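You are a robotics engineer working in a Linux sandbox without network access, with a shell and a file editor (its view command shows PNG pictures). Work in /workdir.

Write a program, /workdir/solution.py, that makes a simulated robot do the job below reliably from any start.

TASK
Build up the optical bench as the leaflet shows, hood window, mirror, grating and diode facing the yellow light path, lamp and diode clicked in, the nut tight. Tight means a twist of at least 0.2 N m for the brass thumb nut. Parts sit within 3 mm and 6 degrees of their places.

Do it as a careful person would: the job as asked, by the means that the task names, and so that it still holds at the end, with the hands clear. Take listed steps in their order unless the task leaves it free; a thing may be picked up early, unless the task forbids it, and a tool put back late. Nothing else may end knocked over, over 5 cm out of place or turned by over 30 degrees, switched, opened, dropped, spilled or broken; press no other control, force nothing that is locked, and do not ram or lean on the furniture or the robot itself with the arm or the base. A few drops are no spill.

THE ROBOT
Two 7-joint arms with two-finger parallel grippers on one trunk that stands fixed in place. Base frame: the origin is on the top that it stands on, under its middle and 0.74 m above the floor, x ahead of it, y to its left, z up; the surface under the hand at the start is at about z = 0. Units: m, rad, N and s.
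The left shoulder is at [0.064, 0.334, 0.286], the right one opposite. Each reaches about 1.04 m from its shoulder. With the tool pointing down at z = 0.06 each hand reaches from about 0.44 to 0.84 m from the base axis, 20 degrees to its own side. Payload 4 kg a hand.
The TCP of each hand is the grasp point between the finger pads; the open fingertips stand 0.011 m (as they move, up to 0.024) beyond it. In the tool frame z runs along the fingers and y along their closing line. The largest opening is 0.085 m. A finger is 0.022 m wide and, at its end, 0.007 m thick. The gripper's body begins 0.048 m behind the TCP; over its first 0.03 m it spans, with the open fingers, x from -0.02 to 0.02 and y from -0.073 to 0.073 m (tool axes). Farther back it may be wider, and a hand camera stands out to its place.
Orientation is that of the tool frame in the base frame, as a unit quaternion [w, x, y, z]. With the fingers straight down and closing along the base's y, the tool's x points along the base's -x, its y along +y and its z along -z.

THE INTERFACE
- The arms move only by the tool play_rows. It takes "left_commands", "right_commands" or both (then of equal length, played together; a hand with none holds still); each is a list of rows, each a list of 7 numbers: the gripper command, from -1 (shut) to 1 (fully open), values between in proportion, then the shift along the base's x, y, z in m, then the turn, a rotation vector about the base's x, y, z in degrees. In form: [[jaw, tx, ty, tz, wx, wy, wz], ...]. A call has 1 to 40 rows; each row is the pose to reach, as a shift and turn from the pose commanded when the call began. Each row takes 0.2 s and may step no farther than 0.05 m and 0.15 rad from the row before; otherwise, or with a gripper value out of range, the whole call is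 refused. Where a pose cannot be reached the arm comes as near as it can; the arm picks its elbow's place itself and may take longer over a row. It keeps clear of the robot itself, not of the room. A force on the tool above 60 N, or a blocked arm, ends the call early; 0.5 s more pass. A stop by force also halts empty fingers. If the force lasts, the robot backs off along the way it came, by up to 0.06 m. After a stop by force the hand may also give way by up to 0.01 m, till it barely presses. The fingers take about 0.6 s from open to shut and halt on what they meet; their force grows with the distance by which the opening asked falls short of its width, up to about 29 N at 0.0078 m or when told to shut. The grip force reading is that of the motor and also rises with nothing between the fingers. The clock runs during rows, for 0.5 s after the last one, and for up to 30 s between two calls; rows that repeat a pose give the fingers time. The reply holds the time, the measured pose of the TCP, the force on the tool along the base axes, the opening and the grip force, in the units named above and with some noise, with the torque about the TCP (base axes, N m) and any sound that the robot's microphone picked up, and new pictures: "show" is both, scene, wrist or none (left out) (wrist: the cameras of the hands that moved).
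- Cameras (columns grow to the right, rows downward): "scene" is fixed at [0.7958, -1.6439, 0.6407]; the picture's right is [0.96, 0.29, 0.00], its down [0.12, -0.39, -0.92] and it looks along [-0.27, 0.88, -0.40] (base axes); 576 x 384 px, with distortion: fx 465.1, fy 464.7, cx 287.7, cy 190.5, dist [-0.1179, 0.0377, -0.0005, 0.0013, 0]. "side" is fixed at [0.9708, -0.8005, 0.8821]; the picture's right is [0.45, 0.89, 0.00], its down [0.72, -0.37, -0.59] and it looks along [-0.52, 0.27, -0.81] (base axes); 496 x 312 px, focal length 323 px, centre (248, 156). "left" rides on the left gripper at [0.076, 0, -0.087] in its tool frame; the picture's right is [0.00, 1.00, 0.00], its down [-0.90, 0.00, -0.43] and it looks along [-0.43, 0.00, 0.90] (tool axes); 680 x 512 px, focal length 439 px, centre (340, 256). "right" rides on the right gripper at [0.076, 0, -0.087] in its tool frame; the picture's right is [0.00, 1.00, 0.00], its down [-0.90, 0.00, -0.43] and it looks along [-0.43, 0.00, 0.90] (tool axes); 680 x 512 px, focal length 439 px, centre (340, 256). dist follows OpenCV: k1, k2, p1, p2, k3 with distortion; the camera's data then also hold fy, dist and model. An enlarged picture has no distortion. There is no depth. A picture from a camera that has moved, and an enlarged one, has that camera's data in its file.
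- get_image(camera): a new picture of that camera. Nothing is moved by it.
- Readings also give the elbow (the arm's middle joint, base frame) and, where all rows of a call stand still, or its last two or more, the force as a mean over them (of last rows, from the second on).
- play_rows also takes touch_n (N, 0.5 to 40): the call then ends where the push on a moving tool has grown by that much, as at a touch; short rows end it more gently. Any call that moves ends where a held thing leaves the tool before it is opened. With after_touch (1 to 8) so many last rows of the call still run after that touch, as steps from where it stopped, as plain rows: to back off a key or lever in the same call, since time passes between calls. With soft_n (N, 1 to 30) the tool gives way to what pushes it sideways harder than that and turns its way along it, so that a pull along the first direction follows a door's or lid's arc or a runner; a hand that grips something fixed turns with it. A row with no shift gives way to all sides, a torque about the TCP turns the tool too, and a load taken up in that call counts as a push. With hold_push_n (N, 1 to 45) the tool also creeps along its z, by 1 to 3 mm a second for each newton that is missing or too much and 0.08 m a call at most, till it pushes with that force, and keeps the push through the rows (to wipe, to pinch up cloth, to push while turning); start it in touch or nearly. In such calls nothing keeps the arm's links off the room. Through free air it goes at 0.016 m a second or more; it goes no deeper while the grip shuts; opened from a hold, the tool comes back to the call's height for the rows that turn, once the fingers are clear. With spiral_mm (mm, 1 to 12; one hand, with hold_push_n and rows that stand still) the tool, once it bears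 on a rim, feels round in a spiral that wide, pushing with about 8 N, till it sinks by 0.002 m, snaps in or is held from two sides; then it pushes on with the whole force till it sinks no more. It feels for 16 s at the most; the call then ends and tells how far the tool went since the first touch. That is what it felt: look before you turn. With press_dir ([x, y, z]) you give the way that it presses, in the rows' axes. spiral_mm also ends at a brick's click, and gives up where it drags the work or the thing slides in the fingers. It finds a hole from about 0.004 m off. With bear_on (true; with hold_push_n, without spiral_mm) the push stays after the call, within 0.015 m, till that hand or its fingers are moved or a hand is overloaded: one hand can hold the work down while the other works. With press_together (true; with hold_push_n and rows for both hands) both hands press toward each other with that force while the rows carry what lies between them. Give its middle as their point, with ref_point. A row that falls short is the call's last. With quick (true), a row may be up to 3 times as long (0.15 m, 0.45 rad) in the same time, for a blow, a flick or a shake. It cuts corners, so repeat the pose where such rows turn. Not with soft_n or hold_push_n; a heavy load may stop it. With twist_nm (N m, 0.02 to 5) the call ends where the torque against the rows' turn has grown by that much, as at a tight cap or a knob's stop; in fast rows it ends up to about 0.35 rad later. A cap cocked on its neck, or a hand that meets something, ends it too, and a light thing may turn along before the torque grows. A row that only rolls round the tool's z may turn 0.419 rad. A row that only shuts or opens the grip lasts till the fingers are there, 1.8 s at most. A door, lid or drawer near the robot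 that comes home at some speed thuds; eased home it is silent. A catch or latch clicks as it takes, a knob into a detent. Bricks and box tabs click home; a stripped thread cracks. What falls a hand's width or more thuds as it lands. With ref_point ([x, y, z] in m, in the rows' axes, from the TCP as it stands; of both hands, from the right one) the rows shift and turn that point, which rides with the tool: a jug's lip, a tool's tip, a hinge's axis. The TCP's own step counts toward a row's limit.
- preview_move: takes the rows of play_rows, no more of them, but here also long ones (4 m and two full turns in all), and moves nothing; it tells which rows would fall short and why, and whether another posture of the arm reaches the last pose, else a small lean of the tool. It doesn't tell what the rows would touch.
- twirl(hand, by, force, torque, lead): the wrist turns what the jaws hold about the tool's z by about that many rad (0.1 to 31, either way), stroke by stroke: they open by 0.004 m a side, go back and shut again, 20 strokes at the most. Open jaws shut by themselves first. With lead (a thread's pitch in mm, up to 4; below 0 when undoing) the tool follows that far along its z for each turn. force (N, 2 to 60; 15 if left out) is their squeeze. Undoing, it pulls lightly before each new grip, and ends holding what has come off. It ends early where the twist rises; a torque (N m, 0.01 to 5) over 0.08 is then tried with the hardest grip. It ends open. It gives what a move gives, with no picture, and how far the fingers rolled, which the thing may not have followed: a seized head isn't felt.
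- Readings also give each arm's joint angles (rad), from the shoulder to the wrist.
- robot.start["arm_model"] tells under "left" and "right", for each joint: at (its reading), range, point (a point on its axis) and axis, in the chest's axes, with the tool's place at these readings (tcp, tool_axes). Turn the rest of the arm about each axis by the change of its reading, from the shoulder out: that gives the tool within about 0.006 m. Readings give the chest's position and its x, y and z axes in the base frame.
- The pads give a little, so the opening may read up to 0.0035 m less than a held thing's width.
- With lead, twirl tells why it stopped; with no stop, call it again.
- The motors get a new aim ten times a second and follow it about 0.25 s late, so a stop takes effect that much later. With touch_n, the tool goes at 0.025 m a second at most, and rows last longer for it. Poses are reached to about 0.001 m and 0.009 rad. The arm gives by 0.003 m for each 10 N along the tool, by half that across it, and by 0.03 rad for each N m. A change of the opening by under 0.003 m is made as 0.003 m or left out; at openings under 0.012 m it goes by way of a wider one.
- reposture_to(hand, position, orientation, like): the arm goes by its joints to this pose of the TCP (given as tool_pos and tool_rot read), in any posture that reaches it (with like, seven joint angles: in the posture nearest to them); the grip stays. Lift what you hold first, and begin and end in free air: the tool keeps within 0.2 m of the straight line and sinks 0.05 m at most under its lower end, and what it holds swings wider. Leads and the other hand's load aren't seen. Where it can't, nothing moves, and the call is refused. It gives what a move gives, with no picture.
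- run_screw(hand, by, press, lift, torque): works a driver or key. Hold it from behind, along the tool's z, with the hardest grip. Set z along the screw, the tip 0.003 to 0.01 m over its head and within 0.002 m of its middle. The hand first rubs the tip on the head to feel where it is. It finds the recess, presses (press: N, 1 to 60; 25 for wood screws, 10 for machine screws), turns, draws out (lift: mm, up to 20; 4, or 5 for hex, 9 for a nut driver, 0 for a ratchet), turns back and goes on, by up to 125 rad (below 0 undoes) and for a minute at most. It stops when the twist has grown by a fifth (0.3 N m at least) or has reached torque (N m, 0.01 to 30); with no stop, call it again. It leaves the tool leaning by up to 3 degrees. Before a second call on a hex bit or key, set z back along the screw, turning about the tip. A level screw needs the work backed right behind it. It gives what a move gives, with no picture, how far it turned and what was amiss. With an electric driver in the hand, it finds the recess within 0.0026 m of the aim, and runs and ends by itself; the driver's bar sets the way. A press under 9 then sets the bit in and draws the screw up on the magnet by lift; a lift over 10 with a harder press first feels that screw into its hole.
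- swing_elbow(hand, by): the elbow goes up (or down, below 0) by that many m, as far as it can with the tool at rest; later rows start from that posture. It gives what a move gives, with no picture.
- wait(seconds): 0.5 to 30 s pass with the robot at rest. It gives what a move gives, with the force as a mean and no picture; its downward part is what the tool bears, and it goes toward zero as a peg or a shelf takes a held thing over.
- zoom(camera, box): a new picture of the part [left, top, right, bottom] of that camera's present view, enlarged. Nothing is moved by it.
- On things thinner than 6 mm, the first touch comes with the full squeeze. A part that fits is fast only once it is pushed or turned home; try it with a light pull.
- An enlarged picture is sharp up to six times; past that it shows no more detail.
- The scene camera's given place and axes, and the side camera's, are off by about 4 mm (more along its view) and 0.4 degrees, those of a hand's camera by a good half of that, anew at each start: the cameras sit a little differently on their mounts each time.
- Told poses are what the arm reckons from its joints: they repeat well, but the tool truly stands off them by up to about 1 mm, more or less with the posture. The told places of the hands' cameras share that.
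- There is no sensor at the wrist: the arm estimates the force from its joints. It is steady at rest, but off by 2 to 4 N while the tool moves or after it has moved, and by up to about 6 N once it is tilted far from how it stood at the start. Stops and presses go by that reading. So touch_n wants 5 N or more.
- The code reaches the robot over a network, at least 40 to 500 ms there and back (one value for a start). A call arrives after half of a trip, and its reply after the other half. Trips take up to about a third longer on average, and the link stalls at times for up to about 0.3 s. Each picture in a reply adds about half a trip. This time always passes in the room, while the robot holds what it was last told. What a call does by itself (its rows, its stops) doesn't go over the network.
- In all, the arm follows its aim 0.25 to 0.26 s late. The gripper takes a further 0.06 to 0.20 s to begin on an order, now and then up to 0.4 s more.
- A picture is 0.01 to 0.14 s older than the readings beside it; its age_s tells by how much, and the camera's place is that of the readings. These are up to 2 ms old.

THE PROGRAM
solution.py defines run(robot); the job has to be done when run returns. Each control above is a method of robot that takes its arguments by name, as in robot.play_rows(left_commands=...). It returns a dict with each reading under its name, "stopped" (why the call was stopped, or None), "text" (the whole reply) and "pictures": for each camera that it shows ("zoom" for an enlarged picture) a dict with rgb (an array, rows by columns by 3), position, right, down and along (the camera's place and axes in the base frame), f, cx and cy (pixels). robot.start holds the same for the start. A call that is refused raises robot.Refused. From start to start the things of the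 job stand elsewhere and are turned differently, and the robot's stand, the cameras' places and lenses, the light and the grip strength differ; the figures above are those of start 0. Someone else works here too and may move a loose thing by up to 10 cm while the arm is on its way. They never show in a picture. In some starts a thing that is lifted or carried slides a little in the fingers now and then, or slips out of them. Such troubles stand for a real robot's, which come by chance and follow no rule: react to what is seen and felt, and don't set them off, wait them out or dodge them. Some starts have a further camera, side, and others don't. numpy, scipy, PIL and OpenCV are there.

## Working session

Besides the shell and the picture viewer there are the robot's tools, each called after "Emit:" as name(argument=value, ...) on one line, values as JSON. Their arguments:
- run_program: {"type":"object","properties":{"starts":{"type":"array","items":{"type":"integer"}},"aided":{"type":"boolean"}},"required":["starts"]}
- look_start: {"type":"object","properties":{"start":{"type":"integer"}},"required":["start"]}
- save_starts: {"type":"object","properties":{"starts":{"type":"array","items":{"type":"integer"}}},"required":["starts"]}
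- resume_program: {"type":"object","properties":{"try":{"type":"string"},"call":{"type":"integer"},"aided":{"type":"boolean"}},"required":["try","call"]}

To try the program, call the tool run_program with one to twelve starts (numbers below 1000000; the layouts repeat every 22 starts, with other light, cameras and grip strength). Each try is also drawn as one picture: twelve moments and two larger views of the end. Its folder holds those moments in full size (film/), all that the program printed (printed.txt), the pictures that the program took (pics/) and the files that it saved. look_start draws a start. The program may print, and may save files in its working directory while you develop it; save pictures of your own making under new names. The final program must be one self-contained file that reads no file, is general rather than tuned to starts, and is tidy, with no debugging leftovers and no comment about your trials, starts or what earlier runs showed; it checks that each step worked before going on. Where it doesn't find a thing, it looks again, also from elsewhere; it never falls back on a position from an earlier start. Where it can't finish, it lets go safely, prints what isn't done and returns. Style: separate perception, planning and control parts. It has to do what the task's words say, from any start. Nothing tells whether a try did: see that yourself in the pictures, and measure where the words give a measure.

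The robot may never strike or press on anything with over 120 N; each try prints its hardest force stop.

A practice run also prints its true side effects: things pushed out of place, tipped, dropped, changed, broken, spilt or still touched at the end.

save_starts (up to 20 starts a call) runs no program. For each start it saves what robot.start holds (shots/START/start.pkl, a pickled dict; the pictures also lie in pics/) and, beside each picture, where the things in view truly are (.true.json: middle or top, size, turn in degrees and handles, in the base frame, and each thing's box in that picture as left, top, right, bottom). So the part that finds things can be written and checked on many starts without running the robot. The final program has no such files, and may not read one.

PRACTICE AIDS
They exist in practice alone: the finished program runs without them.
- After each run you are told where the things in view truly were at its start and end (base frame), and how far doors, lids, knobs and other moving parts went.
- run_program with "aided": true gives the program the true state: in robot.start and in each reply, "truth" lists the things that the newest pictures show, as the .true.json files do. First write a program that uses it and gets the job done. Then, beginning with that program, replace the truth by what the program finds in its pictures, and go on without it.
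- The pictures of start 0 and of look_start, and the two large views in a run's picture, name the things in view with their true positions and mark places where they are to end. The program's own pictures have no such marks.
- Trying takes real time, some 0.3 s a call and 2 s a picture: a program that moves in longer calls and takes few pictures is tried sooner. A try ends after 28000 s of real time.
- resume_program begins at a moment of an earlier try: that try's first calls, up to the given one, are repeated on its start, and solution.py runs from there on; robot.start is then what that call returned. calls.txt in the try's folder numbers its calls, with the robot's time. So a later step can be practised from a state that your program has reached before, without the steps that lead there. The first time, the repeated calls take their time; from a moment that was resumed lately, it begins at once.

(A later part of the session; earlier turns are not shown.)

```bash
cd /workdir; ls dev dev/src runs; wc -l dev/src/*.py; cat dev/src/60_job.py
```

```text
dev:
build.py
cal
data.py
dims.py
fitbench.py
fitdims.py
fitparts.py
init.pkl
initparts.py
lg.sh
lib.py
log.py
mont.py
mounts.pkl
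off.py
old_view.py
ortho.py
replay.py
show.py
src
src_016
x1.py
x2.py
x3.py
x4.py
x5.py
x6.py
x7.py
xkin.py
xlib.py

dev/src:
00_head.py
10_shape.py
20_things.py
22_parts.py
30_view.py
32_bench.py
34_search.py
36_space.py
38_scene.py
40_limb.py
42_grasp.py
44_plan.py
50_arm.py
60_job.py

runs:
003_start16
004_start3
005_start1
005_start3
005_start4
006_start3
006_start4
006_start6
007_start0
008_start0
009_start1
009_start2
009_start3
009_start4
009_start5
009_start6
010_start10
010_start11
010_start12
010_start13
010_start14
010_start15
010_start16
010_start17
010_start5
010_start7
010_start8
010_start9
011_start0
011_start11
011_start14
011_start8
012_start0
012_start13
012_start14
012_start2
012_start3
012_start5
012_start8
013_start14
014_start14
015_start0
015_start8
016_start22
016_start23
016_start24
016_start25
016_start26
016_start27
016_start28
016_start29
   127 dev/src/00_head.py
   213 dev/src/10_shape.py
   192 dev/src/20_things.py
    45 dev/src/22_parts.py
   292 dev/src/30_view.py
    70 dev/src/32_bench.py
   183 dev/src/34_search.py
    69 dev/src/36_space.py
   201 dev/src/38_scene.py
   102 dev/src/40_limb.py
   140 dev/src/42_grasp.py
   331 dev/src/44_plan.py
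   103 dev/src/50_arm.py
   502 dev/src/60_job.py
  2570 total


class Explorer:
    """Takes the working arm about the table and looks at things with its camera."""

    HIGH = 0.36
    SEARCH_ORDER = (LENS, MIRROR, GRATING, DIODE, SLIT, NUT, HOOD, CELL, LAMP)

    def __init__(self, robot):
        self.robot, self.arms = robot, [Arm(robot, side) for side in SIDES]
        self.arm = self.scene = self.planner = self.idle_balls = None
        self.held, self.grip, self.width = None, None, 0.0
        self.rng = np.random.default_rng(0)

    # ---- getting about

    def choose_arm(self, arm):
        """Parks the other arm high up and lifts this one."""
        if arm is self.arm:
            return
        self.arm, (idle,) = arm, (other for other in self.arms if other is not arm)
        idle.rise(self.HIGH)
        way = (pos(idle.T) - idle.limb.shoulder) * idle.limb.mirror
        with contextlib.suppress(Trouble):
            idle.reposture(np.array([np.arctan2(way[1], way[0]), -0.1, 0, 1.05, 0, 1.75, np.clip(idle.q[6], -2.8, 2.8)]))
        (links, girths), (centres, radii) = idle.limb.balls(idle.q), hand_balls(idle.T, Hand.WIDEST)
        self.idle_balls = np.vstack([links, centres[radii > 0.015]]), np.append(girths, radii[radii > 0.015])
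        arm.rise(self.HIGH)

    def start_scene(self, centre):
        self.scene = Scene(centre)
        self.planner = Planner(self.scene, self.arm.limb, self.idle_balls)

    def open_to(self, opening):
        """Sets the empty fingers, higher up if they have no room here."""
        arm, change = self.arm, abs(opening - self.arm.asked)
        if self.held or change < MM:
            return
        if self.planner.hand_gaps(arm.T, opening) < 4 * MM:
            arm.rise(min(arm.T[2, 3] + 0.05, self.HIGH))
        if change < 3.5 * MM:
            arm.grip(opening + 7 * MM)
        arm.grip(opening)

    def follow_route(self, goal, then=(), opening=Hand.WIDEST):
        """Takes the tool to a pose from which it can go on to further ones; tells whether there is a clear way."""
        arm = self.arm
        last = self.planner.arrival(arm.q, goal, then)
        if last is None:
            return False
        self.open_to(opening)
        stops = self.planner.route(arm.q, last, max(arm.opening, arm.asked), self.held and (self.held, self.grip))
        for q in stops or ():
            arm.reposture(q, 0.012 if q is stops[-1] else 0.05)
        return stops is not None

    def go(self, goal, then=(), opening=Hand.WIDEST):
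        """Follows a route, from higher up if none leads on from here."""
        for height in (0, 0.15, 0.3):
            self.arm.rise(height)
            if self.follow_route(goal, then, opening):
                return
        raise Trouble("there is no clear way for the arm")

    # ---- looking

    @property
    def load(self):
        """The pose of the held part."""
        return self.arm.T @ inverse(self.grip)

    def look_at(self, part, radius=None):
        return self.arm.look(self.scene.middle(part), radius or part.shape.reach + 0.012)

    def look_round(self, centre, span, count, heights, facing=None):
        """Yields views of a round area from several sides."""
        lookout = Lookout(self.planner, self.arm.first_view, centre, span, heights, self.rng, facing)
        for _ in range(3 * count):
            T = lookout.next(self.arm.q) if count else None
            if T is None:
                return
            if self.follow_route(T):
                view, count = self.arm.look(centre, 1.2 * span), count - 1
                if self.held:
                    view.mask(self.held.shape, self.load)
                lookout.note(view)
                yield view

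    def find_bench(self):
        """Chooses the arm on the bench's side; gives the bench's rough pose and a view of it from that hand."""
        fixed = {name: picture for name, picture in self.robot.start["pictures"].items() if name not in SIDES}
        views = [arm.first_view for arm in self.arms]
        for _ in range(3):
            hints = sorted(map(find_bench, views + list(map(fixed_view, fixed.values()))), key=lambda found: -found[0])
            for place in (pos(T) for share, T in hints if share > 0.08):
                self.choose_arm(self.arms[SIDES.index("left" if place[1] > 0 else "right")])
                self.start_scene(place)
                for view in self.look_round(place, 0.2, 3, (0.335, 0.36)):
                    share, bench = find_bench(view)
                    if share > 0.3:
                        return bench, view
            fixed = {name: self.robot.get_image(camera=name)["pictures"][name] for name in fixed}
            views = [arm.look() for arm in self.arms]
        raise Trouble("the bench is nowhere to be seen")

    def overview(self, centre):
        return list(self.look_round(centre, 0.48, 10, (0.335, 0.345)))

    def survey(self):
        """Finds the bench, the camera's true place on the hand, and all that stands on the table."""
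        bench, first = self.find_bench()
        self.arm.camera.balance(first, bench)
        self.start_scene(pos(bench))
        views = [first, *self.overview(pos(bench) + PLATE * MM * Z)]
        self.scene.bench = calibrate(self.arm.camera, views, bench, np.array([4, 4, 3, 3, 2, 2, 1, 1, 0.7, 0.5, 0.5, 0.4]) * MM)
        self.scene.renew(views, self.SEARCH_ORDER)

    def resurvey(self):
        """Finds everything anew after things have been moved."""
        views = self.overview(pos(self.scene.bench) + PLATE * MM * Z)
        if not self.scene.find_bench_again(views):
            raise Trouble("the bench is nowhere to be seen")
        self.scene.renew(views, [part for part in self.SEARCH_ORDER if part is not self.held])

    def search(self, part):
        """Looks for a part ever more widely round where it last was."""
        scene, centre = self.scene, self.scene.lost.pop(part, None)
        for span, count, heights in ((0.13, 3, (0.16, 0.28)), (0.26, 5, (0.25, 0.35))) if centre is not None else ():
            views = list(self.look_round(centre, span, count, heights))
            if scene.has_changed(views):
                break
            scene.take_stock(views, [part], centre, span)
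            if part in scene.poses:
                return
        self.resurvey()
        if part not in scene.poses:
            raise Trouble(f"the {part.name} is nowhere to be seen")

    def inspect(self, part, facing=None):
        """Looks closely at a part and its surroundings from several sides."""
        scene, centre = self.scene, self.scene.middle(part)
        views = list(self.look_round(centre, 0.07, 3, (0.12, 0.24), facing))
        if not views:
            return
        if scene.is_over_bench(centre):
            scene.follow_bench(views)
        if not scene.follow(part, views, any_way=True):
            scene.lose(part, centre)
        scene.carve(views)
        if part not in scene.poses:
            raise Trouble(f"the {part.name} is not where it should be")


class Job(Explorer):
    """The steps of the job, each checked, and what to do where one fails."""

    ATTEMPTS = 20
    CLICKING = (LAMP, DIODE)

    def __init__(self, robot):
        super().__init__(robot)
        self.done, self.failures = set(), []
        self.attempts, self.pushes = collections.Counter(), collections.Counter()

    # ---- taking up and letting go

    def is_gripping(self):
        return not self.arm.has_dropped and -4.5 * MM < self.arm.opening - self.width < 2.5 * MM

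    def check_held(self, radius=None):
        """Looks how the part sits between the fingers; gives the view."""
        part = self.held
        if not self.is_gripping():
            raise Trouble(f"the {part.name} has left the hand")
        view = self.arm.look(pos(self.load) if radius else carry(self.load, part.shape.middle[None])[0],
                             radius or part.shape.reach + 0.01)
        grip = self.scene.follow_held(part, self.arm.T, self.grip, view)
        if grip is None:
            raise Trouble(f"the {part.name} is not in the hand as it should be")
        self.grip = grip
        view.mask(part.shape, self.load)
        return view

    def reach_for(self, part, onward):
        """Brings the open hand before a part and looks at it there; gives the way to grip it, or None if there is none."""
        arm, scene, is_seen, is_inspected = self.arm, self.scene, False, False
        for _ in range(6):
            pick = self.planner.choose_grasp(part, onward, arm.T, self.failures)
            if not is_inspected and (pick is None or pick.cost > onward.min() + 7):
                self.inspect(part)
                is_seen, is_inspected = False, True
                continue
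            if pick is None:
                return None
            hover = drawn_back(pick.tool, HOVER)
            if is_seen and apart(arm.T, hover) < 0.03:
                self.open_to(pick.width + pick.spare)
                return pick
            try:
                self.go(hover, [pick.tool, shifted(pick.tool, LIFT * Z)], pick.width + pick.spare)
            except Trouble:
                self.failures.append(pick.tool)
                raise
            view = self.look_at(part)
            is_seen = scene.follow(part, [view])
            if not is_seen:
                self.failures.append(pick.tool)
                scene.lose(part, scene.middle(part))
                raise Trouble(f"the {part.name} is not where it was")
            scene.carve([view])
        raise Trouble(f"no grip on the {part.name} bears a close look")

    def close_in(self, tool):
        """Takes the open fingers round a part, feeling their way; tells whether they got there."""
        arm = self.arm
        arm.move(drawn_back(tool, 0.8 * HOVER))
        if arm.move(drawn_back(tool, 0.02), 0.005, touch_n=10):
            arm.move(tool, 0.002, touch_n=8)
        return apart(arm.T, tool) < 4 * MM

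    def take(self, part, pick):
        """Closes the fingers on a part."""
        arm, scene = self.arm, self.scene
        self.failures.append(pick.tool)
        if self.close_in(pick.tool):
            arm.grip(0.0)
            self.width = max(arm.opening, 5.5 * MM) if pick.is_pinch else pick.width
            if self.is_gripping():
                self.held, self.grip = part, inverse(scene.poses.pop(part)) @ pick.tool
                return
        self.let_go(pick.width + pick.spare)
        self.inspect(part)
        raise Trouble(f"the fingers did not get hold of the {part.name}")

    def lift(self, is_pinched):
        """Lifts the gripped part; if it does not come along as it should, it is left where it was."""
        arm, part, start = self.arm, self.held, self.arm.T
        for _ in range(3):
            if arm.move(shifted(start, LIFT * Z), 0.008) or not self.is_gripping():
                break
        try:
            if not is_pinched:
                self.check_held()
        except Trouble:
            if self.is_gripping():
                arm.move(start, 0.003, touch_n=6)
                self.let_go(self.width + SPARE)
                self.scene.lose(part, pos(start))
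            raise

    def let_go(self, opening):
        """Opens the fingers and draws them back."""
        if self.held:
            self.scene.poses[self.held], self.held = self.load, None
        self.arm.grip(opening)
        self.arm.move(drawn_back(self.arm.T, HOVER), 0.01)

    def set_down(self, place):
        """Stands the held part on the table at a pose."""
        arm, part = self.arm, self.held
        goal = place @ self.grip
        self.go(shifted(goal, 0.025 * Z), [goal, drawn_back(goal, HOVER)])
        self.check_held()
        goal = place @ self.grip
        arm.move(shifted(goal, 0.012 * Z))
        arm.move(shifted(goal, -0.5 * MM * Z), 1.5 * MM, touch_n=6)
        self.let_go(self.width + SPARE)
        if part in self.scene.unsure:
            self.scene.unsure.discard(part)
            self.inspect(part, place[:3, 0])

    def free_hand(self):
        """Lets go safely of what the hand still holds after a trouble."""
        arm, part = self.arm, self.held
        if part is None:
            return
        if self.is_gripping():
            spot = self.planner.drop_off(part, self.grip, self.width, arm.T)
            with contextlib.suppress(Trouble):
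                if spot is not None:
                    self.go(shifted(spot, 0.035 * Z), [spot, drawn_back(spot, HOVER)])
        if self.is_gripping():
            arm.move(shifted(arm.T, -lowest(part.shape, self.load) * Z), 0.003, touch_n=6)
            self.let_go(self.width + SPARE)
        self.held = None
        self.scene.lose(part, pos(self.load))

    # ---- seating

    def aim(self, seat):
        """Brings the held part just over its seat, going by close views; gives the tool's pose for the seat."""
        arm, scene, part, is_surveyed = self.arm, self.scene, self.held, False
        for _ in range(4):
            goal = scene.bench @ seat @ self.grip
            if apart(arm.T, goal) > part.entry + 0.03:
                self.go(shifted(goal, (part.entry + 0.02) * Z), [goal, drawn_back(goal, HOVER)])
            if not scene.follow_bench([self.check_held(0.055)]) and not is_surveyed:
                self.resurvey()
                is_surveyed = True
                continue
            goal = scene.bench @ seat @ self.grip
            above = shifted(goal, (part.entry + 5 * MM) * Z)
            if apart(arm.T, above) < 3 * MM:
                break
            arm.move(above, 0.005, touch_n=10)
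        return goal

    def insert(self, seat):
        """Lowers the held part into its seat, or as far as it goes freely."""
        arm, part = self.arm, self.held
        enough = 10 * MM if part is NUT else 4.5 * MM
        for attempt in range(4):
            goal = self.aim(seat)
            arm.move(shifted(goal, (part.entry + 3 * MM) * Z))
            arm.move(shifted(goal, (1.5 if part in self.CLICKING else -1) * MM * Z), 1.5 * MM, touch_n=8)
            if attempt and arm.T[2, 3] - goal[2, 3] > enough:
                arm.play([arm.T] * 3, hold_push_n=8, spiral_mm=3, press_dir=[0, 0, -1])
            if arm.T[2, 3] - goal[2, 3] < enough:
                return
            arm.move(shifted(goal, (part.entry + 5 * MM) * Z), 0.005)
        raise Trouble(f"the {part.name} does not go into its seat")

    def click_in(self):
        """Presses the held part ever harder till it clicks."""
        self.pushes[self.held] += 1
        if self.arm.press(40):
            self.done.add(self.held)
            self.scene.fast.add(self.held)

    def is_placed(self, part):
        """Whether a part sits as it should when it is first let go; only its fingers can set the hood's turn."""
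        if part in (*self.CLICKING, NUT):
            return self.scene.is_started(part)
        return self.scene.is_seated(part, 2.8 if part is HOOD and self.attempts[HOOD] < 6 else 4.5)

    def confirm(self, part):
        """Looks whether a part that has been let go is in its seat."""
        scene, view = self.scene, self.look_at(part, 0.05)
        scene.follow_bench([view])
        if part in scene.fast:
            scene.poses[part] = scene.bench @ part.seat
        elif part is HOOD:
            self.inspect(part, scene.bench[:3, 0])
        elif not (scene.follow(part, [view]) and self.is_placed(part)):
            self.inspect(part)
        if not self.is_placed(part):
            raise Trouble(f"the {part.name} does not sit right")
        if part not in (*self.CLICKING, NUT) or self.pushes[part] > 3 and scene.is_seated(part):
            self.done.add(part)

    def move_part(self, part, aside=False):
        """Takes a part up and puts it in its seat, or down again in a way that leads there; tells whether it can be gripped."""
        scene, aside = self.scene, aside or part in self.scene.unsure
        onward, totals = self.planner.prospects(part, aside)
        pick = self.reach_for(part, onward)
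        if pick is None:
            return False
        self.take(part, pick)
        self.lift(pick.is_pinch)
        if pick.is_pinch:
            self.free_hand()
            return True
        choice = self.planner.choose_place(part, self.grip, self.width, totals, self.arm.T, aside)
        if choice is None:
            raise Trouble(f"there is no place for the {part.name}")
        place, is_seat = choice
        if not is_seat:
            self.set_down(place)
            return True
        self.insert(inverse(scene.bench) @ place)
        if part in self.CLICKING and is_firm(part, self.width):
            self.click_in()
        self.let_go(self.width + SPARE)
        self.confirm(part)
        return True

    def make_room(self, part):
        """Moves the nearest loose part away from one that can't be gripped."""
        scene = self.scene
        gaps = {other: np.linalg.norm(scene.middle(other) - scene.middle(part)) - other.shape.reach - part.shape.reach
                for other in scene.poses if other is not part and other not in self.done}
        if not any(self.move_part(other, aside=True) for other in sorted(gaps, key=gaps.get) if gaps[other] < 0.05):
            raise Trouble(f"the {part.name} can't be gripped")

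    def push_home(self, part):
        """Grips a part that stands loosely in its seat and presses it till it clicks."""
        grasps = grasps_of(part)
        pick = self.reach_for(part, 3 * tilt_of(grasps.T) ** 2 + 4 * ~is_firm(part, grasps.width))
        if pick is None:
            raise Trouble(f"the {part.name} can't be gripped in its seat")
        self.take(part, pick)
        self.click_in()
        self.let_go(self.width + SPARE)
        self.confirm(part)

    # ---- the nut

    def twirl(self):
        """Turns the nut between the upright fingers; tells whether it has borne the tightening twist."""
        def resists(**options):
            return not self.arm.call("twirl", hand=self.arm.side, **options)

        return (any(resists(by=31, force=15, lead=NUT_LEAD) for _ in range(6))
                and any(resists(by=0.6, torque=torque) for torque in (0.35, 0.3, 0.27)))

    def wind(self, stroke):
        """Turns the nut in strokes of the leaning hand round the stud; tells whether it has borne the tightening twist."""
        arm, stops = self.arm, 0
        sweep, shares = angle_between(*rot(stroke[[0, -1]])), np.linspace(0, 1, 17)[:, None]
        rows = shifted(turned(stroke[0], -sweep * shares * Z, pos(self.scene.bench @ NUT.seat)), -0.5 * MM * shares * Z)
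        for _ in range(int(80 / sweep)):
            arm.grip(0.0)
            stops = 0 if arm.play(rows[1:], twist_nm=0.25) else stops + 1
            arm.grip(NUT_WIDTH + SPARE)
            if stops == 3:
                return True
            arm.play([*rows[apart(rows, arm.T).argmin()::-1], rows[0]])
        return False

    def tighten(self):
        """Runs the nut down its stud and tightens it."""
        arm, scene = self.arm, self.scene
        stroke = self.planner.round_nut(arm.T)
        if stroke is None:
            raise Trouble("the hand can't get round the nut")
        self.go(drawn_back(stroke[0], HOVER), stroke, NUT_WIDTH + SPARE)
        view, bench = self.look_at(NUT, 0.05), scene.bench
        scene.follow_bench([view])
        if NUT not in scene.fast and not (scene.follow(NUT, [view]) and scene.is_started(NUT)):
            self.inspect(NUT)
            raise Trouble("the nut is not on its stud")
        stroke = scene.bench @ inverse(bench) @ stroke
        if not self.close_in(stroke[0]):
            self.let_go(NUT_WIDTH + SPARE)
            raise Trouble("the fingers did not get round the nut")
        scene.fast.update((CELL, NUT))
        is_tight = self.wind(stroke) if len(stroke) > 1 else self.twirl()
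        self.let_go(arm.opening)
        self.inspect(NUT)
        if not (is_tight and scene.is_seated(NUT)):
            raise Trouble("the nut is not tight yet")
        self.done.add(NUT)

    # ---- the whole job

    def audit(self):
        """Looks the bench over; parts that have left their seats count as not done."""
        scene = self.scene
        views = list(self.look_round(pos(scene.bench) + 0.035 * Z, 0.11, 3, (0.16, 0.26)))
        if not (views and scene.follow_bench(views)):
            self.resurvey()
        for part in (part for part in PARTS if part in self.done - scene.fast):
            if part in scene.poses and not (views and scene.follow(part, views) and scene.is_seated(part)):
                with contextlib.suppress(Trouble):
                    self.inspect(part)
            if not scene.is_seated(part):
                self.done.discard(part)

    def advance(self, part):
        """Takes the next step toward having a part in its seat."""
        scene = self.scene
        if part not in scene.poses:
            fell_at = scene.lost.get(part)
            self.search(part)
            if any(place is not None and scene.is_over_bench(place, 0.03) for place in (fell_at, scene.middle(part))):
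                self.audit()
        elif part is NUT and scene.is_started(part):
            self.tighten()
        elif part in self.CLICKING and scene.is_started(part):
            self.push_home(part)
        elif not self.move_part(part):
            self.make_room(part)
        if len(self.done) == len(PARTS):
            self.audit()

    def attempt(self, step, *arguments):
        """Takes a step; after any trouble the hand is freed.  Tells whether the step went through."""
        try:
            step(*arguments)
            return True
        except Exception as trouble:
            print(f"Trying again: {trouble}.")
                self.free_hand()
            return False

    def run(self):
        missing, last = list(PARTS), None
        if any(self.attempt(self.survey) for _ in range(2)):
            while missing and self.attempts[missing[0]] < self.ATTEMPTS:
                if missing[0] is not last:
                    last, self.failures = missing[0], []
                self.attempts[last] += 1
                self.attempt(self.advance, last)
                missing = [part for part in PARTS if part not in self.done]
        if self.arm:
            self.attempt(self.arm.rise, self.HIGH)
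        print("Not done: " + ", ".join(part.name for part in missing) if missing else "The bench is built up.")


def run(robot):
    Job(robot).run()
```

```bash
cd /workdir; cat dev/src/44_plan.py dev/src/42_grasp.py
```

```text
Pick = collections.namedtuple("Pick", "tool width spare cost is_pinch")


def level_spin(part, T):
    """A round part's pose, turned about its axis so that its y is level."""
    if part.is_round and abs(T[2, 2]) < 0.999:
        return T @ pose(about(2, np.arctan2(-T[2, 1], -T[2, 0])))
    return T


def cheapest(costs, exact, batch=96, most=4000):
    """The index and value of the least sum of costs and exact(indices), which is never below zero."""
    order, best = np.argsort(costs)[:min(np.isfinite(costs).sum(), most)], (None, np.inf)
    for start in range(0, len(order), batch):
        index = order[start:start + batch]
        if costs[index[0]] >= best[1] - 0.05:
            break
        sums = costs[index] + exact(index)
        if sums.min() < best[1]:
            best = index[sums.argmin()], sums.min()
    return best


def shortest_way(costs, exact):
    """The cheapest chain of nodes from 0 to 1.  An edge's cost grows by exact(i, j) once it is looked at."""
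    is_known = np.eye(len(costs), dtype=bool)
    while True:
        totals, before = dijkstra(costs, indices=0, return_predecessors=True)
        if np.isinf(totals[1]):
            return None
        chain = [1]
        while chain[0]:
            chain.insert(0, before[chain[0]])
        unknown = [edge for edge in zip(chain, chain[1:]) if not is_known[edge]]
        if not unknown:
            return chain
        i, j = unknown[-1]
        is_known[i, j] = is_known[j, i] = True
        costs[i, j] = costs[j, i] = costs[i, j] + exact(i, j)


class Planner:
    """Chooses grasps, places, views and routes for the working arm."""

    REGRASP = 3.0
    # Ever tighter margins: their extra cost, and in mm the spare opening, the least gap and the doubt in the relief.
    MARGINS = ((0, 9, 0.5, 0), (2, 5.5, -0.3, 2), (4, 5.5, -0.3, 5), (8, 5, -1.2, 8))

    def __init__(self, scene, limb, idle_balls):
        self.scene, self.limb, self.rng = scene, limb, np.random.default_rng(0)
        heights = np.arange(0, 0.9, 0.05)
        uprights = np.vstack([grid([x], [y], heights[heights < top]) for x, y, top in ((0, 0, 0.9), (0.06, 0.33, 0.3), (0.06, -0.33, 0.3))])
        self.fixed = np.vstack([idle_balls[0], uprights]), np.append(idle_balls[1], np.full(len(uprights), 0.068))

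    # ---- clearance and reach

    def _gaps(self, centres, radii, but=None, doubt=0.0):
        """The least gap of each group of balls to the things on the table and to the rest of the robot."""
        large = radii > 15 * MM
        bulk = centres[..., large, :]
        squares = dot(bulk, bulk)[..., None] - 2 * bulk @ self.fixed[0].T + dot(self.fixed[0], self.fixed[0])
        gaps = np.sqrt(np.maximum(squares, 0)) - self.fixed[1] - radii[large, None]
        return np.minimum(self.scene.gaps(centres, radii, but, doubt=doubt).min(-1), gaps.min((-1, -2), initial=1))

    def hand_gaps(self, T, openings, but=None, doubt=0.0):
        return self._gaps(*hand_balls(T, openings), but, doubt)

    def part_gaps(self, part, T):
        return self._gaps(carry(T, part.shape.points[part.shape.order[:40]]), np.full(40, 3 * MM), part)

    def arm_gaps(self, q):
        centres, radii = self.limb.balls(q)
        return self._gaps(centres[..., 3:, :], radii[3:])

    def best_posture(self, T):
        """The best postures for the tool poses, and how awkward they are."""
        q = self.limb.postures(T)
        costs = self.limb.strain(q) + 0.8 * Limb.SWIVELS ** 2
        best = np.take_along_axis(q, costs.argmin(-1)[..., None, None], -2)[..., 0, :]
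        return best, costs.min(-1) + 0.1 * np.isinf(costs).sum(-1)

    def reach_cost(self, T):
        q, costs = self.best_posture(T)
        return costs + gap_cost(self.arm_gaps(q) / 8, 0.5 * MM)

    def work_cost(self, part, T, widths, rise, least, spare=SPARE, doubt=0.0):
        """The cost of working at the tool poses: the open hand comes or goes along its fingers, the full one upright."""
        costs, widths = np.zeros(len(T)), np.broadcast_to(widths, len(T))
        for back, up, wider in ((0, 0, spare), (0, 0, 0), (HOVER, 0, spare), (0, rise, 0),
                                (0.012, 0, spare), (0.03, 0, spare), (0, 0.012, 0), (0, 0.03, 0)):
            k = np.flatnonzero(np.isfinite(costs))
            gaps = self.hand_gaps(shifted(drawn_back(T[k], back), up * Z), widths[k] + wider, part, doubt)
            costs[k] = np.maximum(costs[k], gap_cost(gaps, least))
        for there in (T, drawn_back(T, HOVER), shifted(T, rise * Z)):
            k = np.flatnonzero(np.isfinite(costs))
            costs[k] += self.reach_cost(there[k]) / 2
        return costs

    # ---- grasps and places

    def seat_costs(self, part, grips, widths, least):
        """The cost of seating the part with each of the grips, and the part's pose for it."""
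        twins = part.twins[::1 if len(grips) == 1 or not part.is_round else 2]
        seats = self.scene.bench @ part.seat @ twins
        T = seats[:, None] @ grips
        costs = lean_cost(T, 1.0)
        k = np.isfinite(costs)
        costs[k] += self.work_cost(part, T[k], np.broadcast_to(widths, costs.shape)[k], part.entry + 0.02, least)
        return costs.min(0), seats[costs.argmin(0)]

    def prospects(self, part, aside):
        """For each grasp of a part, the cost of all that follows it; for each rest, the best grasp and all its cost."""
        grasps = grasps_of(part)
        seat, tilts = np.full(len(grasps.T), np.inf), np.round(np.degrees(tilt_of(grasps.T)) / 7.5)
        for tilt in range(11):
            tried = set()
            for usable in (np.ones(len(seat), bool), *np.isfinite(grasps.bare)):
                index = np.flatnonzero(usable & (tilts == tilt))
                tried.update(index[np.argsort(grasps.cost[index])[:14 if part.is_round else 70]])
            index = np.array(sorted(tried), int)
            if len(index):
                seat[index] = self.seat_costs(part, grasps.T[index], grasps.width[index], 0.5 * MM)[0]
        onward = seat
        for _ in range(4):
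            totals = grasps.bare + grasps.cost + onward + self.REGRASP
            onward = np.minimum(seat, (grasps.bare + totals.min(1)[:, None]).min(0))
        if part in self.scene.unsure:
            totals[1:] = np.inf
        return (grasps.bare + totals.min(1)[:, None]).min(0) if aside else onward, totals

    def choose_grasp(self, part, onward, tool, failures):
        """The best way to pick up a part from the tool's present pose; None if there is none.

        Where the part lies too awkwardly for its grasps, it is a pinch.
        """
        grasps, lying = grasps_of(part), level_spin(part, self.scene.poses[part])
        frames = lying @ part.twins
        which, index = np.nonzero(np.isfinite(onward) & (frames[:, 2, :3] @ grasps.T[:, :3, 2].T < -np.cos(STEEPEST))
                                  & (np.abs(frames[:, 2, :3] @ grasps.T[:, :3, 1].T) < 0.6))
        T, widths, costs = frames[which] @ grasps.T[index], grasps.width[index], (grasps.cost + onward)[index]
        ideal = min(cheapest(costs, lambda k: bare_costs(T[k], widths[k], 0), most=20000)[1], 20) + self.REGRASP + 2
        pick = self._best_pick(part, T, widths, costs, tool, failures)
        if pick is None or pick.cost > ideal + 2:
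            T, widths, costs = pinches(part, lying)
            pick = self._best_pick(part, T, widths, ideal + costs, tool, failures, pick, is_pinch=True)
        return pick

    def _best_pick(self, part, T, widths, costs, tool, failures, best=None, is_pinch=False):
        """The best pick at one of the tool poses, unless the given one is better; the margins shrink till there is one.

        Poses near those at which grasps have failed count as worse.  The outstretched arm can hardly lift the cell.
        """
        away = angle_between(rot(T), rot(tool)) + 8 * np.linalg.norm(pos(drawn_back(T, HOVER)) - pos(tool), axis=1)
        stretch = np.hypot(*(pos(drawn_back(T, Limb.WRIST)) - self.limb.shoulder)[:, :2].T)
        costs = (costs + lean_cost(T, 0.6) + 2 * T[:, 2, 1] ** 2 + 0.06 * away + 0.5 * (away > 0.25)
                 + 40 * np.maximum(stretch - 0.66, 0) * (part is CELL) + sum(2.0 * (apart(T, failure) < 0.04) for failure in failures))
        for extra, spare, least, doubt in self.MARGINS:
            def exact(k):
                sums = self.work_cost(part, T[k], widths[k], LIFT, least * MM, spare * MM, doubt * MM)
                if is_pinch:
                    sums += gap_cost(self.hand_gaps(T[k], widths[k] + spare * MM, None, doubt * MM), least * MM)
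                    sums += gap_cost(self.hand_gaps(T[k], 0.7 * widths[k], part, doubt * MM), (least - 1) * MM)
                return sums

            k, cost = cheapest(np.where(costs + extra < (best.cost if best else np.inf), costs + extra, np.inf), exact, most=20000)
            if k is not None and (best is None or cost < best.cost):
                best = Pick(T[k], widths[k], spare * MM, cost, is_pinch)
        return best

    def choose_place(self, part, grip, width, totals, tool, aside):
        """Where to put a held part: its pose there and whether that is its seat.  None if there is no such place."""
        seat_cost, seat = (a[0] for a in self.seat_costs(part, grip[None], width, -MM))
        if aside:
            seat_cost = np.inf
        bare = bare_costs(part.rests[:, None] @ part.twins @ grip, width, -0.5 * MM)
        costs = bare.min(1) + totals.min(1)
        for k in np.argsort(costs):
            if costs[k] >= seat_cost:
                break
            rest = part.rests[k] @ part.twins[bare[k].argmin()]
            spot = self._regrasp_spot(part, rest @ grip, width, part.rests[k], totals[k], tool)
            if spot is not None:
                return spot @ rest, False
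        return (seat, True) if np.isfinite(seat_cost) else None

    def free_spots(self, part, hand, tool):
        """Frames on the table, of all turns, at which a part has room; and their costs, given the tool's pose in them."""
        scene, steps = self.scene, np.arange(-0.4, 0.4, 0.02)
        spots = grid(steps, steps, [0.0]) + pos(scene.bench) * (1, 1, 0)
        room = np.min([scene.gaps(spots + h * Z, 0.0, part, table=False) for h in (6 * MM, 20 * MM)], 0) - part.shape.reach
        edge = scene.relief.under(spots, scene.relief.table)
        costs = (np.where((room > 0) & (edge > 0.06) & scene.relief.under(spots, scene.relief.on_table), 0, np.inf)
                 + 30 * np.maximum(0.025 - room, 0) + 12 * np.maximum(0.13 - edge, 0)
                 + 10 * np.maximum(np.abs(np.hypot(*(spots - self.limb.shoulder)[:, :2].T) - 0.5) - 0.18, 0)
                 + 2 * np.linalg.norm(spots - pos(tool), axis=1) + 0.8 * np.linalg.norm(spots - pos(scene.bench), axis=1))
        places = pose(about(2, np.arange(16) * np.pi / 8), spots[:, None]).reshape(-1, 4, 4)
        return places, costs.repeat(16) + 0.06 * angle_between(rot(places) @ rot(hand), rot(tool))

    def _regrasp_spot(self, part, hand, width, rest, totals, tool):
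        """A free spot where a part can be set down in one of its rests and taken up anew."""
        grasps, (places, costs) = grasps_of(part), self.free_spots(part, hand, tool)
        order = np.argsort(totals)[:np.isfinite(totals).sum()]
        again = rest @ grasps.T[order]
        kinds = np.sort(np.unique(np.round(rot(again)[:, 2, ::2] * 5), axis=0, return_index=True)[1])[:5]

        def both_ways(k):
            down, up = self.work_cost(part, places[k] @ hand, width, LIFT, -0.6 * MM), np.full(len(k), self.REGRASP + 2)
            for kind in kinds:
                extra = totals[order[kind]] - totals[order[0]]
                i = np.flatnonzero(np.isfinite(down) & (up > extra + 0.5))
                up[i] = np.minimum(up[i], extra + self.work_cost(part, places[k[i]] @ again[kind], grasps.width[order[kind]], LIFT, 0.0))
            return down + up

        best, _ = cheapest(costs, both_ways)
        return None if best is None else places[best]

    def drop_off(self, part, grip, width, tool):
        """A tool pose, leaning as the present one does, at which a held part touches a free spot; None if none is."""
        hand = shifted(tool, -carry(tool @ inverse(grip), part.shape.middle[None])[0] * (1, 1, 0)
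                       - lowest(part.shape, tool @ inverse(grip)) * Z)
        hand = shifted(hand, max(3 * MM - table_gaps(hand, width + SPARE), 0) * Z)
        places, costs = self.free_spots(part, hand, tool)
        best, _ = cheapest(costs, lambda k: self.work_cost(part, places[k] @ hand, width, LIFT, 0.0))
        return None if best is None else places[best] @ hand

    def round_nut(self, tool):
        """The tool poses of a stroke that turns the nut on its stud, or None.  A hand that can stand upright needs but one."""
        stud = pos(self.scene.bench @ NUT.seat)
        for lean, sweep in ((0, 0), (0.35, 1.6), (0.5, 1.6), (0.65, 1.6), (0.5, 1.0), (0.65, 1.0), (0.8, 1.0)):
            R = (about(2, np.arange(24) * np.pi / 12)[:, None] @ about(1, np.unique([lean, -lean])) @ DOWN).reshape(-1, 3, 3)
            height = 4.5 * MM + 7 * MM * np.sin(lean) if sweep else 4 * MM + self.scene.misfit(NUT)[0][2]
            T = drawn_back(pose(R, stud + 8 * MM * R[:, :, 2] * (1, 1, 0) + height * Z), hand_for(NUT_WIDTH).tip)
            strokes = turned(T, -np.linspace(0, sweep, 1 + int(3 * sweep))[:, None, None] * Z, stud)
            costs = np.max([self.work_cost(NUT, T, NUT_WIDTH, 0.0, -MM) for T in strokes], 0) + 0.3 * angle_between(R, rot(tool))
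            costs[np.abs(np.diff(self.best_posture(strokes)[0], axis=0)).max((0, 2), initial=0) > 2] = np.inf
            if np.isfinite(costs.min()):
                return strokes[:, costs.argmin()]
        return None

    # ---- routes

    def arrival(self, q, goal, then):
        """The best posture at a tool pose from which the arm can go on to further poses; None if there is none."""
        rows = np.concatenate([[goal] * 3, *(blend(a, b, np.arange(1, 4) / 3) for a, b in zip([goal, *then], then))])
        postures, misses = (a[2:] for a in self.limb.track(self.limb.postures(goal), rows))
        room = self.limb.room(postures).min(0)
        costs = (8 * np.maximum(0.29 - room, 0) ** 2 + 0.8 * Limb.SWIVELS ** 2 + 0.1 * np.abs(postures[0] - q).max(-1)
                 + gap_cost(self.arm_gaps(postures).min(0) / 8, 0))
        costs[(misses.max(0) > 2 * MM) | (room < -0.04)] = np.inf
        return postures[0, costs.argmin()] if np.isfinite(costs.min()) else None

    def route(self, q, last, opening, load=None):
        """Postures between which the joints can go straight from q to the last one; None if no way is clear.

        A load is a part and the tool's pose in its frame.  It is kept low and over the table.
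        """
        limb, relief = self.limb, self.scene.relief

        def gaps_at(postures):
            T = limb.tool(postures)
            gaps = np.minimum(self.hand_gaps(T, opening), self.arm_gaps(postures) + 4 * MM)
            return np.minimum(gaps, self.part_gaps(load[0], T @ inverse(load[1]))) if load else gaps

        ends, bases = np.array([q, last]), np.array([q, last, (q + last) / 2])
        raised = shifted(limb.tool(bases), np.multiply.outer([[0.03], [0.07], [0.13], [0.2], [0.3]], Z))
        vias = limb.track(bases, raised)[0].reshape(-1, 7)
        vias = np.concatenate([vias, vias.repeat(3, 0) + self.rng.normal(0, 0.3, (3 * len(vias), 7))])
        nodes = np.concatenate([ends, vias[(limb.room(vias) > -0.04) & (gaps_at(vias) > 0.01)][:36]])
        end_gaps, end_tools = gaps_at(ends), limb.tool(ends)

        def risk(i, j):
            postures = limb.between(nodes[i], nodes[j])
            T, gaps = limb.tool(postures), gaps_at(postures)
            if (gaps < np.minimum((end_gaps - 1.5 * MM + 0.1 * apart(T[:, None], end_tools)).min(1), 0.01)).any():
                return np.inf
            fall = 0.6 * T[:, 2, 3] + 0.3 * (relief.under(pos(T), relief.table) < 0.05) if load else 0
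            return (0.35 * np.clip(1 - gaps / 0.035, 0, None) ** 2 + 0.15 * (table_gaps(T, opening) < 0.06) + fall).sum()

        chain = shortest_way(1.2 + 3 * np.abs(nodes[:, None] - nodes).max(-1), risk)
        return chain and [stop for i, j in zip(chain, chain[1:]) for stop in self._stops(nodes[i], nodes[j])]

    def _stops(self, a, b):
        """Cuts the way between two postures in pieces on which the tool strays little from a straight line."""
        path = pos(self.limb.tool(np.linspace(a, b, 15)))
        stray = np.linalg.norm(path - np.linspace(path[0], path[-1], 15), axis=1).max()
        if stray < 0.13 and path[:, 2].min() > path[[0, -1], 2].min() - 0.03:
            return [b]
        return self._stops(a, (a + b) / 2) + self._stops((a + b) / 2, b)


class Lookout:
    """Chooses poses for the open hand, one after the other, from which its camera shows a round area from new sides."""

    def __init__(self, planner, sample_view, centre, span, heights, rng, facing=None):
        count, camera = 3000, sample_view.camera
        offsets = grid(*[np.linspace(-span, span, 23 if span > 0.2 else 7)] * 2, [0.0])
        offsets = offsets[np.linalg.norm(offsets, axis=1) <= span]
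        self.spots, self.weights = centre + offsets, 1.0 + 3 * (np.linalg.norm(offsets, axis=1) < 0.25 * span)
        lean, yaw, side = rng.uniform(-np.pi, np.pi, (3, count))
        places = heading(side) * max(0.8 * span, 0.8 * heights[1]) * np.sqrt(rng.random((count, 1)))
        T = pose(spin(heading(lean) * rng.uniform(0, 0.75, (count, 1))) @ about(2, yaw) @ DOWN,
                 centre * (1, 1, 0) + places + rng.uniform(*heights, (count, 1)) * Z)
        T = T[camera.pixels(T, self.spots[::len(offsets) // 30 + 1])[1].mean(1) > 0.1]
        T = T[planner.best_posture(T)[1] < 0.9][:700]
        self.T = T[planner.hand_gaps(T, Hand.WIDEST) > 0.012]
        self.postures, self.costs = planner.best_posture(self.T)[0], np.minimum(planner.reach_cost(self.T), 2.5)
        uv, inside = camera.pixels(self.T, self.spots)
        column, row = np.moveaxis(np.clip(uv, 0, camera.size - 1).astype(int), -1, 0)
        ways = pos(self.T @ camera.mount)[:, None] - self.spots
        self.ways = unit(ways).astype(np.float32)
        self.worth = (inside & sample_view.past_hand[row, column]) * np.minimum(1, (heights[0] + 0.22) / np.linalg.norm(ways, axis=-1)) ** 3
        if facing is not None:
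            self.worth *= np.clip(self.ways @ facing, 0, 0.6)

    def next(self, q):
        """The next pose for the arm at a posture; None if none shows anything."""
        gains = self.worth @ self.weights * (1 - 0.4 * self.costs) * (1 - 0.1 * np.abs(self.postures - q).max(-1))
        if gains.max(initial=0) <= 0:
            return None
        best = gains.argmax()
        seen = self.worth[best] > 0
        self.weights[seen] *= 0.65
        self.worth[:, seen] *= np.minimum(1, ((self.ways[:, seen] - self.ways[best, seen]) ** 2).sum(-1) / 0.3)
        return self.T[best]

    def note(self, view):
        """Loses interest in the spots at which a view shows bare ground."""
        uv, _, shown = view.shows(self.spots)
        self.weights[shown & (sample(blurred(view.has("table", "floor"), 45), uv) > 0.9)] *= 0.4


DOWN = np.diag([-1.0, 1.0, -1.0])
SPARE, HOVER, LIFT = 9 * MM, 70 * MM, 45 * MM
STEEPEST = np.radians(77)


def tilt_of(T):
    """How far tools lean from pointing straight down."""
    return np.arccos(np.clip(-T[..., 2, 2], -1, 1))


def drawn_back(T, distance):
    """The tool poses drawn back along their fingers."""
    return shifted(T, -np.asarray(distance)[..., None] * rot(T)[..., 2])


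def hand_balls(T, openings):
    """Balls that cover the hand at the tool poses and openings: centres, and radii with a margin."""
    sizes, index = np.unique(np.broadcast_to(np.round(np.minimum(openings, Hand.WIDEST) / MM), T.shape[:-2]), return_inverse=True)
    hands = [hand_at(size) for size in sizes] or [hand_at(0)]
    centres = np.array([hand.centres for hand in hands])[index.reshape(T.shape[:-2])]
    return carry(T, centres), hands[0].radii + np.where(hands[0].radii < 6 * MM, 0.5 * MM, 2 * MM)


def mass_centre(shape):
    cells = grid(*[np.arange(a + MM, b, 1.9 * MM) for a, b in zip(shape.corners.min(0), shape.corners.max(0))])
    return cells[shape.distance(cells) < 0].mean(0)


def pad_contacts(shape, R, tips):
    """Where pads with the axes R and their tips at these places (x, z) close on a shape.

    Gives the places of the two faces along y, the middle of the contact and how poor the hold is.
    Pads that stop short of a round part's widest line would squeeze it out.
    """
    local, normals = shape.points @ R, shape.normals @ R
    flat = local[:, ::2]
    beyond = np.maximum(np.abs(flat[:, 0] - tips[:, :1]) - Hand.PAD_HALF, flat[:, 1] - tips[:, 1:])
    delicate = np.isin(shape.colours, [COLOURS.index(name) for name in ("glass", "rainbow", "copper")])
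    faces, middles, poor = [], [], 0
    for side in (1, -1):
        face = np.where(beyond < 2 * MM, side * local[:, 1], -1).max(1)
        touch = shape.areas * ((beyond < -1.2 * MM) & (tips[:, 1:] - flat[:, 1] < Hand.PAD_LENGTH - 3 * MM)
                               & (side * normals[:, 1] > 0.95) & (side * local[:, 1] > face[:, None] - 0.4 * MM))
        area, deep = touch.sum(1) + 1e-12, touch * (tips[:, 1:] - flat[:, 1] > 2.7 * MM)
        middle, slope = touch @ flat / area[:, None], (np.linalg.norm(deep @ normals[:, ::2], axis=1) + 1e-12) / (deep.sum(1) + 1e-12)
        spread = np.sqrt(np.maximum(touch @ dot(flat, flat) / area - dot(middle, middle), 1e-9))
        poor = poor + np.where((area > 8 * MM * MM) & (spread > 1.3 * MM) & (slope < 0.08),
                               1.3 * MM / spread + 9 * MM * MM / area + 8 * slope + 2.5 * (touch @ delicate > 0), np.inf)
        faces.append(side * face)
        middles.append(middle)
    return faces, np.mean(middles, 0), np.where(np.linalg.norm(middles[0] - middles[1], axis=1) < 3.5 * MM, poor, np.inf)


def lean_cost(T, weight):
    tilt = tilt_of(T)
    return np.where(tilt < STEEPEST, weight * (tilt / np.radians(45)) ** 2 + 6 * np.maximum(tilt - 1.05, 0), np.inf)


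def gap_cost(gaps, least):
    return np.where(gaps > least, np.clip(1 - gaps / (3 * MM), 0, None) ** 2, np.inf)


def table_gaps(T, openings):
    centres, radii = hand_balls(T, openings)
    return (centres[..., 2] - radii).min(-1)


def bare_costs(T, widths, least):
    """The cost of gripping at the tool poses over a bare table."""
    return lean_cost(T, 0.6) + gap_cost(table_gaps(T, widths), least)


class Grasps:
    """The ways to hold a part.

    T:      the tool's poses in the part's frame
    width:  the widths between the pads
    cost:   how poor the holds are
    bare:   for each of the part's rests, what it costs to have the hand there
    """

    def __init__(self, part):
        centre, found = mass_centre(part.shape), []
        for shape, axis, step in part.holds:
            angles = [0] if part.is_round and axis[2] else np.arange(0, 360, 15 if part is HOOD else 7.5)
            ways = spin(np.multiply.outer(np.radians(angles), axis)) @ (X if abs(axis[2]) > 0.01 else Z)
            found += [self._from_way(part, shape, centre, np.column_stack([cross(axis, way), axis, way]), step) for way in ways]
        T, width, cost, bare = map(np.concatenate, zip(*filter(None, found)))
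        good = cost < cost.min() + 6
        self.T, self.width, self.cost, self.bare = T[good], width[good], cost[good], bare[good].T

    @staticmethod
    def _from_way(part, shape, centre, R, step):
        """The best grasps on a shape within a part, with the tool's axes R."""
        across = np.linspace(-1, 1, 2 * round(6 / step) + 1) * (14 * MM if part is HOOD else 10 * MM)
        extent = shape.corners @ R[:, 2]
        depths = np.arange(extent.min() + 4 * MM, min(extent.min() + 0.044, extent.max() + 0.012), step * MM)
        tips = grid((centre if shape is part.shape else shape.middle) @ R[:, 0] + across, depths)
        (right, left), middle, poor = pad_contacts(shape, R, tips)
        cost = poor + np.linalg.norm(middle - (centre @ R)[::2], axis=1) / 0.06 + np.abs(middle[:, 0] - tips[:, 0]) / 0.05
        k = np.argsort(cost)[:np.isfinite(cost).sum()].repeat(2)
        if not len(k):
            return None
        width, is_flipped = right[k] - left[k], np.arange(len(k)) % 2
        places = np.column_stack([tips[k, 0], (right[k] + left[k]) / 2, tips[k, 1] - [hand_for(w).tip for w in width]])
        T = pose(R * np.array([[1, 1, 1], [-1, -1, 1]])[is_flipped, None], places @ R.T)
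        bare = bare_costs(part.rests[:, None] @ T, width, 0.8 * MM).T
        hands = [hand_balls(T, width + spare) for spare in (4 * MM, SPARE)]
        free = np.flatnonzero(np.all([(part.shape.field.at(centres) > radii).all(1) for centres, radii in hands], 0))
        kinds = np.column_stack([np.round(tips[k] / (5 * MM)), is_flipped, np.isfinite(bare), bare < 1.2])
        keep = free[np.unique(kinds[free], axis=0, return_index=True)[1]]
        return T[keep], width[keep], cost[k[keep]] + 0.4 * (width[keep] < 8 * MM), bare[keep]


def is_firm(part, widths):
    """Whether grips of these widths bear a push; the diode turns in a grip round its eye."""
    return (np.abs(widths - 14 * MM) > 2 * MM) | (part is not DIODE)


@functools.lru_cache(2)
def grasps_of(part):
    return Grasps(part)


def pinches(part, lying):
    """Tool poses of all turns and leans with a part's middle between the pads, the part's widths there, and costs.

    Such a grip may turn the part; it serves only to carry it to a better spot.
    """
    yaw, lean, aside, depth = grid(np.arange(24) * np.pi / 12, np.radians(np.arange(-60, 61, 10)), np.arange(-8, 9, 4) * MM,
                                   np.array([0, 2, 4, 7, 10, 14][2 * (part.is_round or part is HOOD):]) * MM).T
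    R, middle = about(2, yaw) @ about(1, lean) @ DOWN, carry(lying, part.shape.middle[None])[0]
    across = R[:, :, 1] @ (carry(lying, part.shape.corners) - middle).T
    widths = np.ptp(across, axis=1)
    tips = np.array([hand_at(round(width / MM)).tip for width in np.minimum(widths, Hand.WIDEST)])
    places = middle + (R @ np.column_stack([aside, across.max(1) - widths / 2, depth - tips])[..., None])[..., 0]
    costs = 30 * widths + (0.014 - depth) / 0.008 + np.abs(aside) / 0.008
    return pose(R, places), widths, np.where(widths < Hand.WIDEST - SPARE, costs, np.inf)
```

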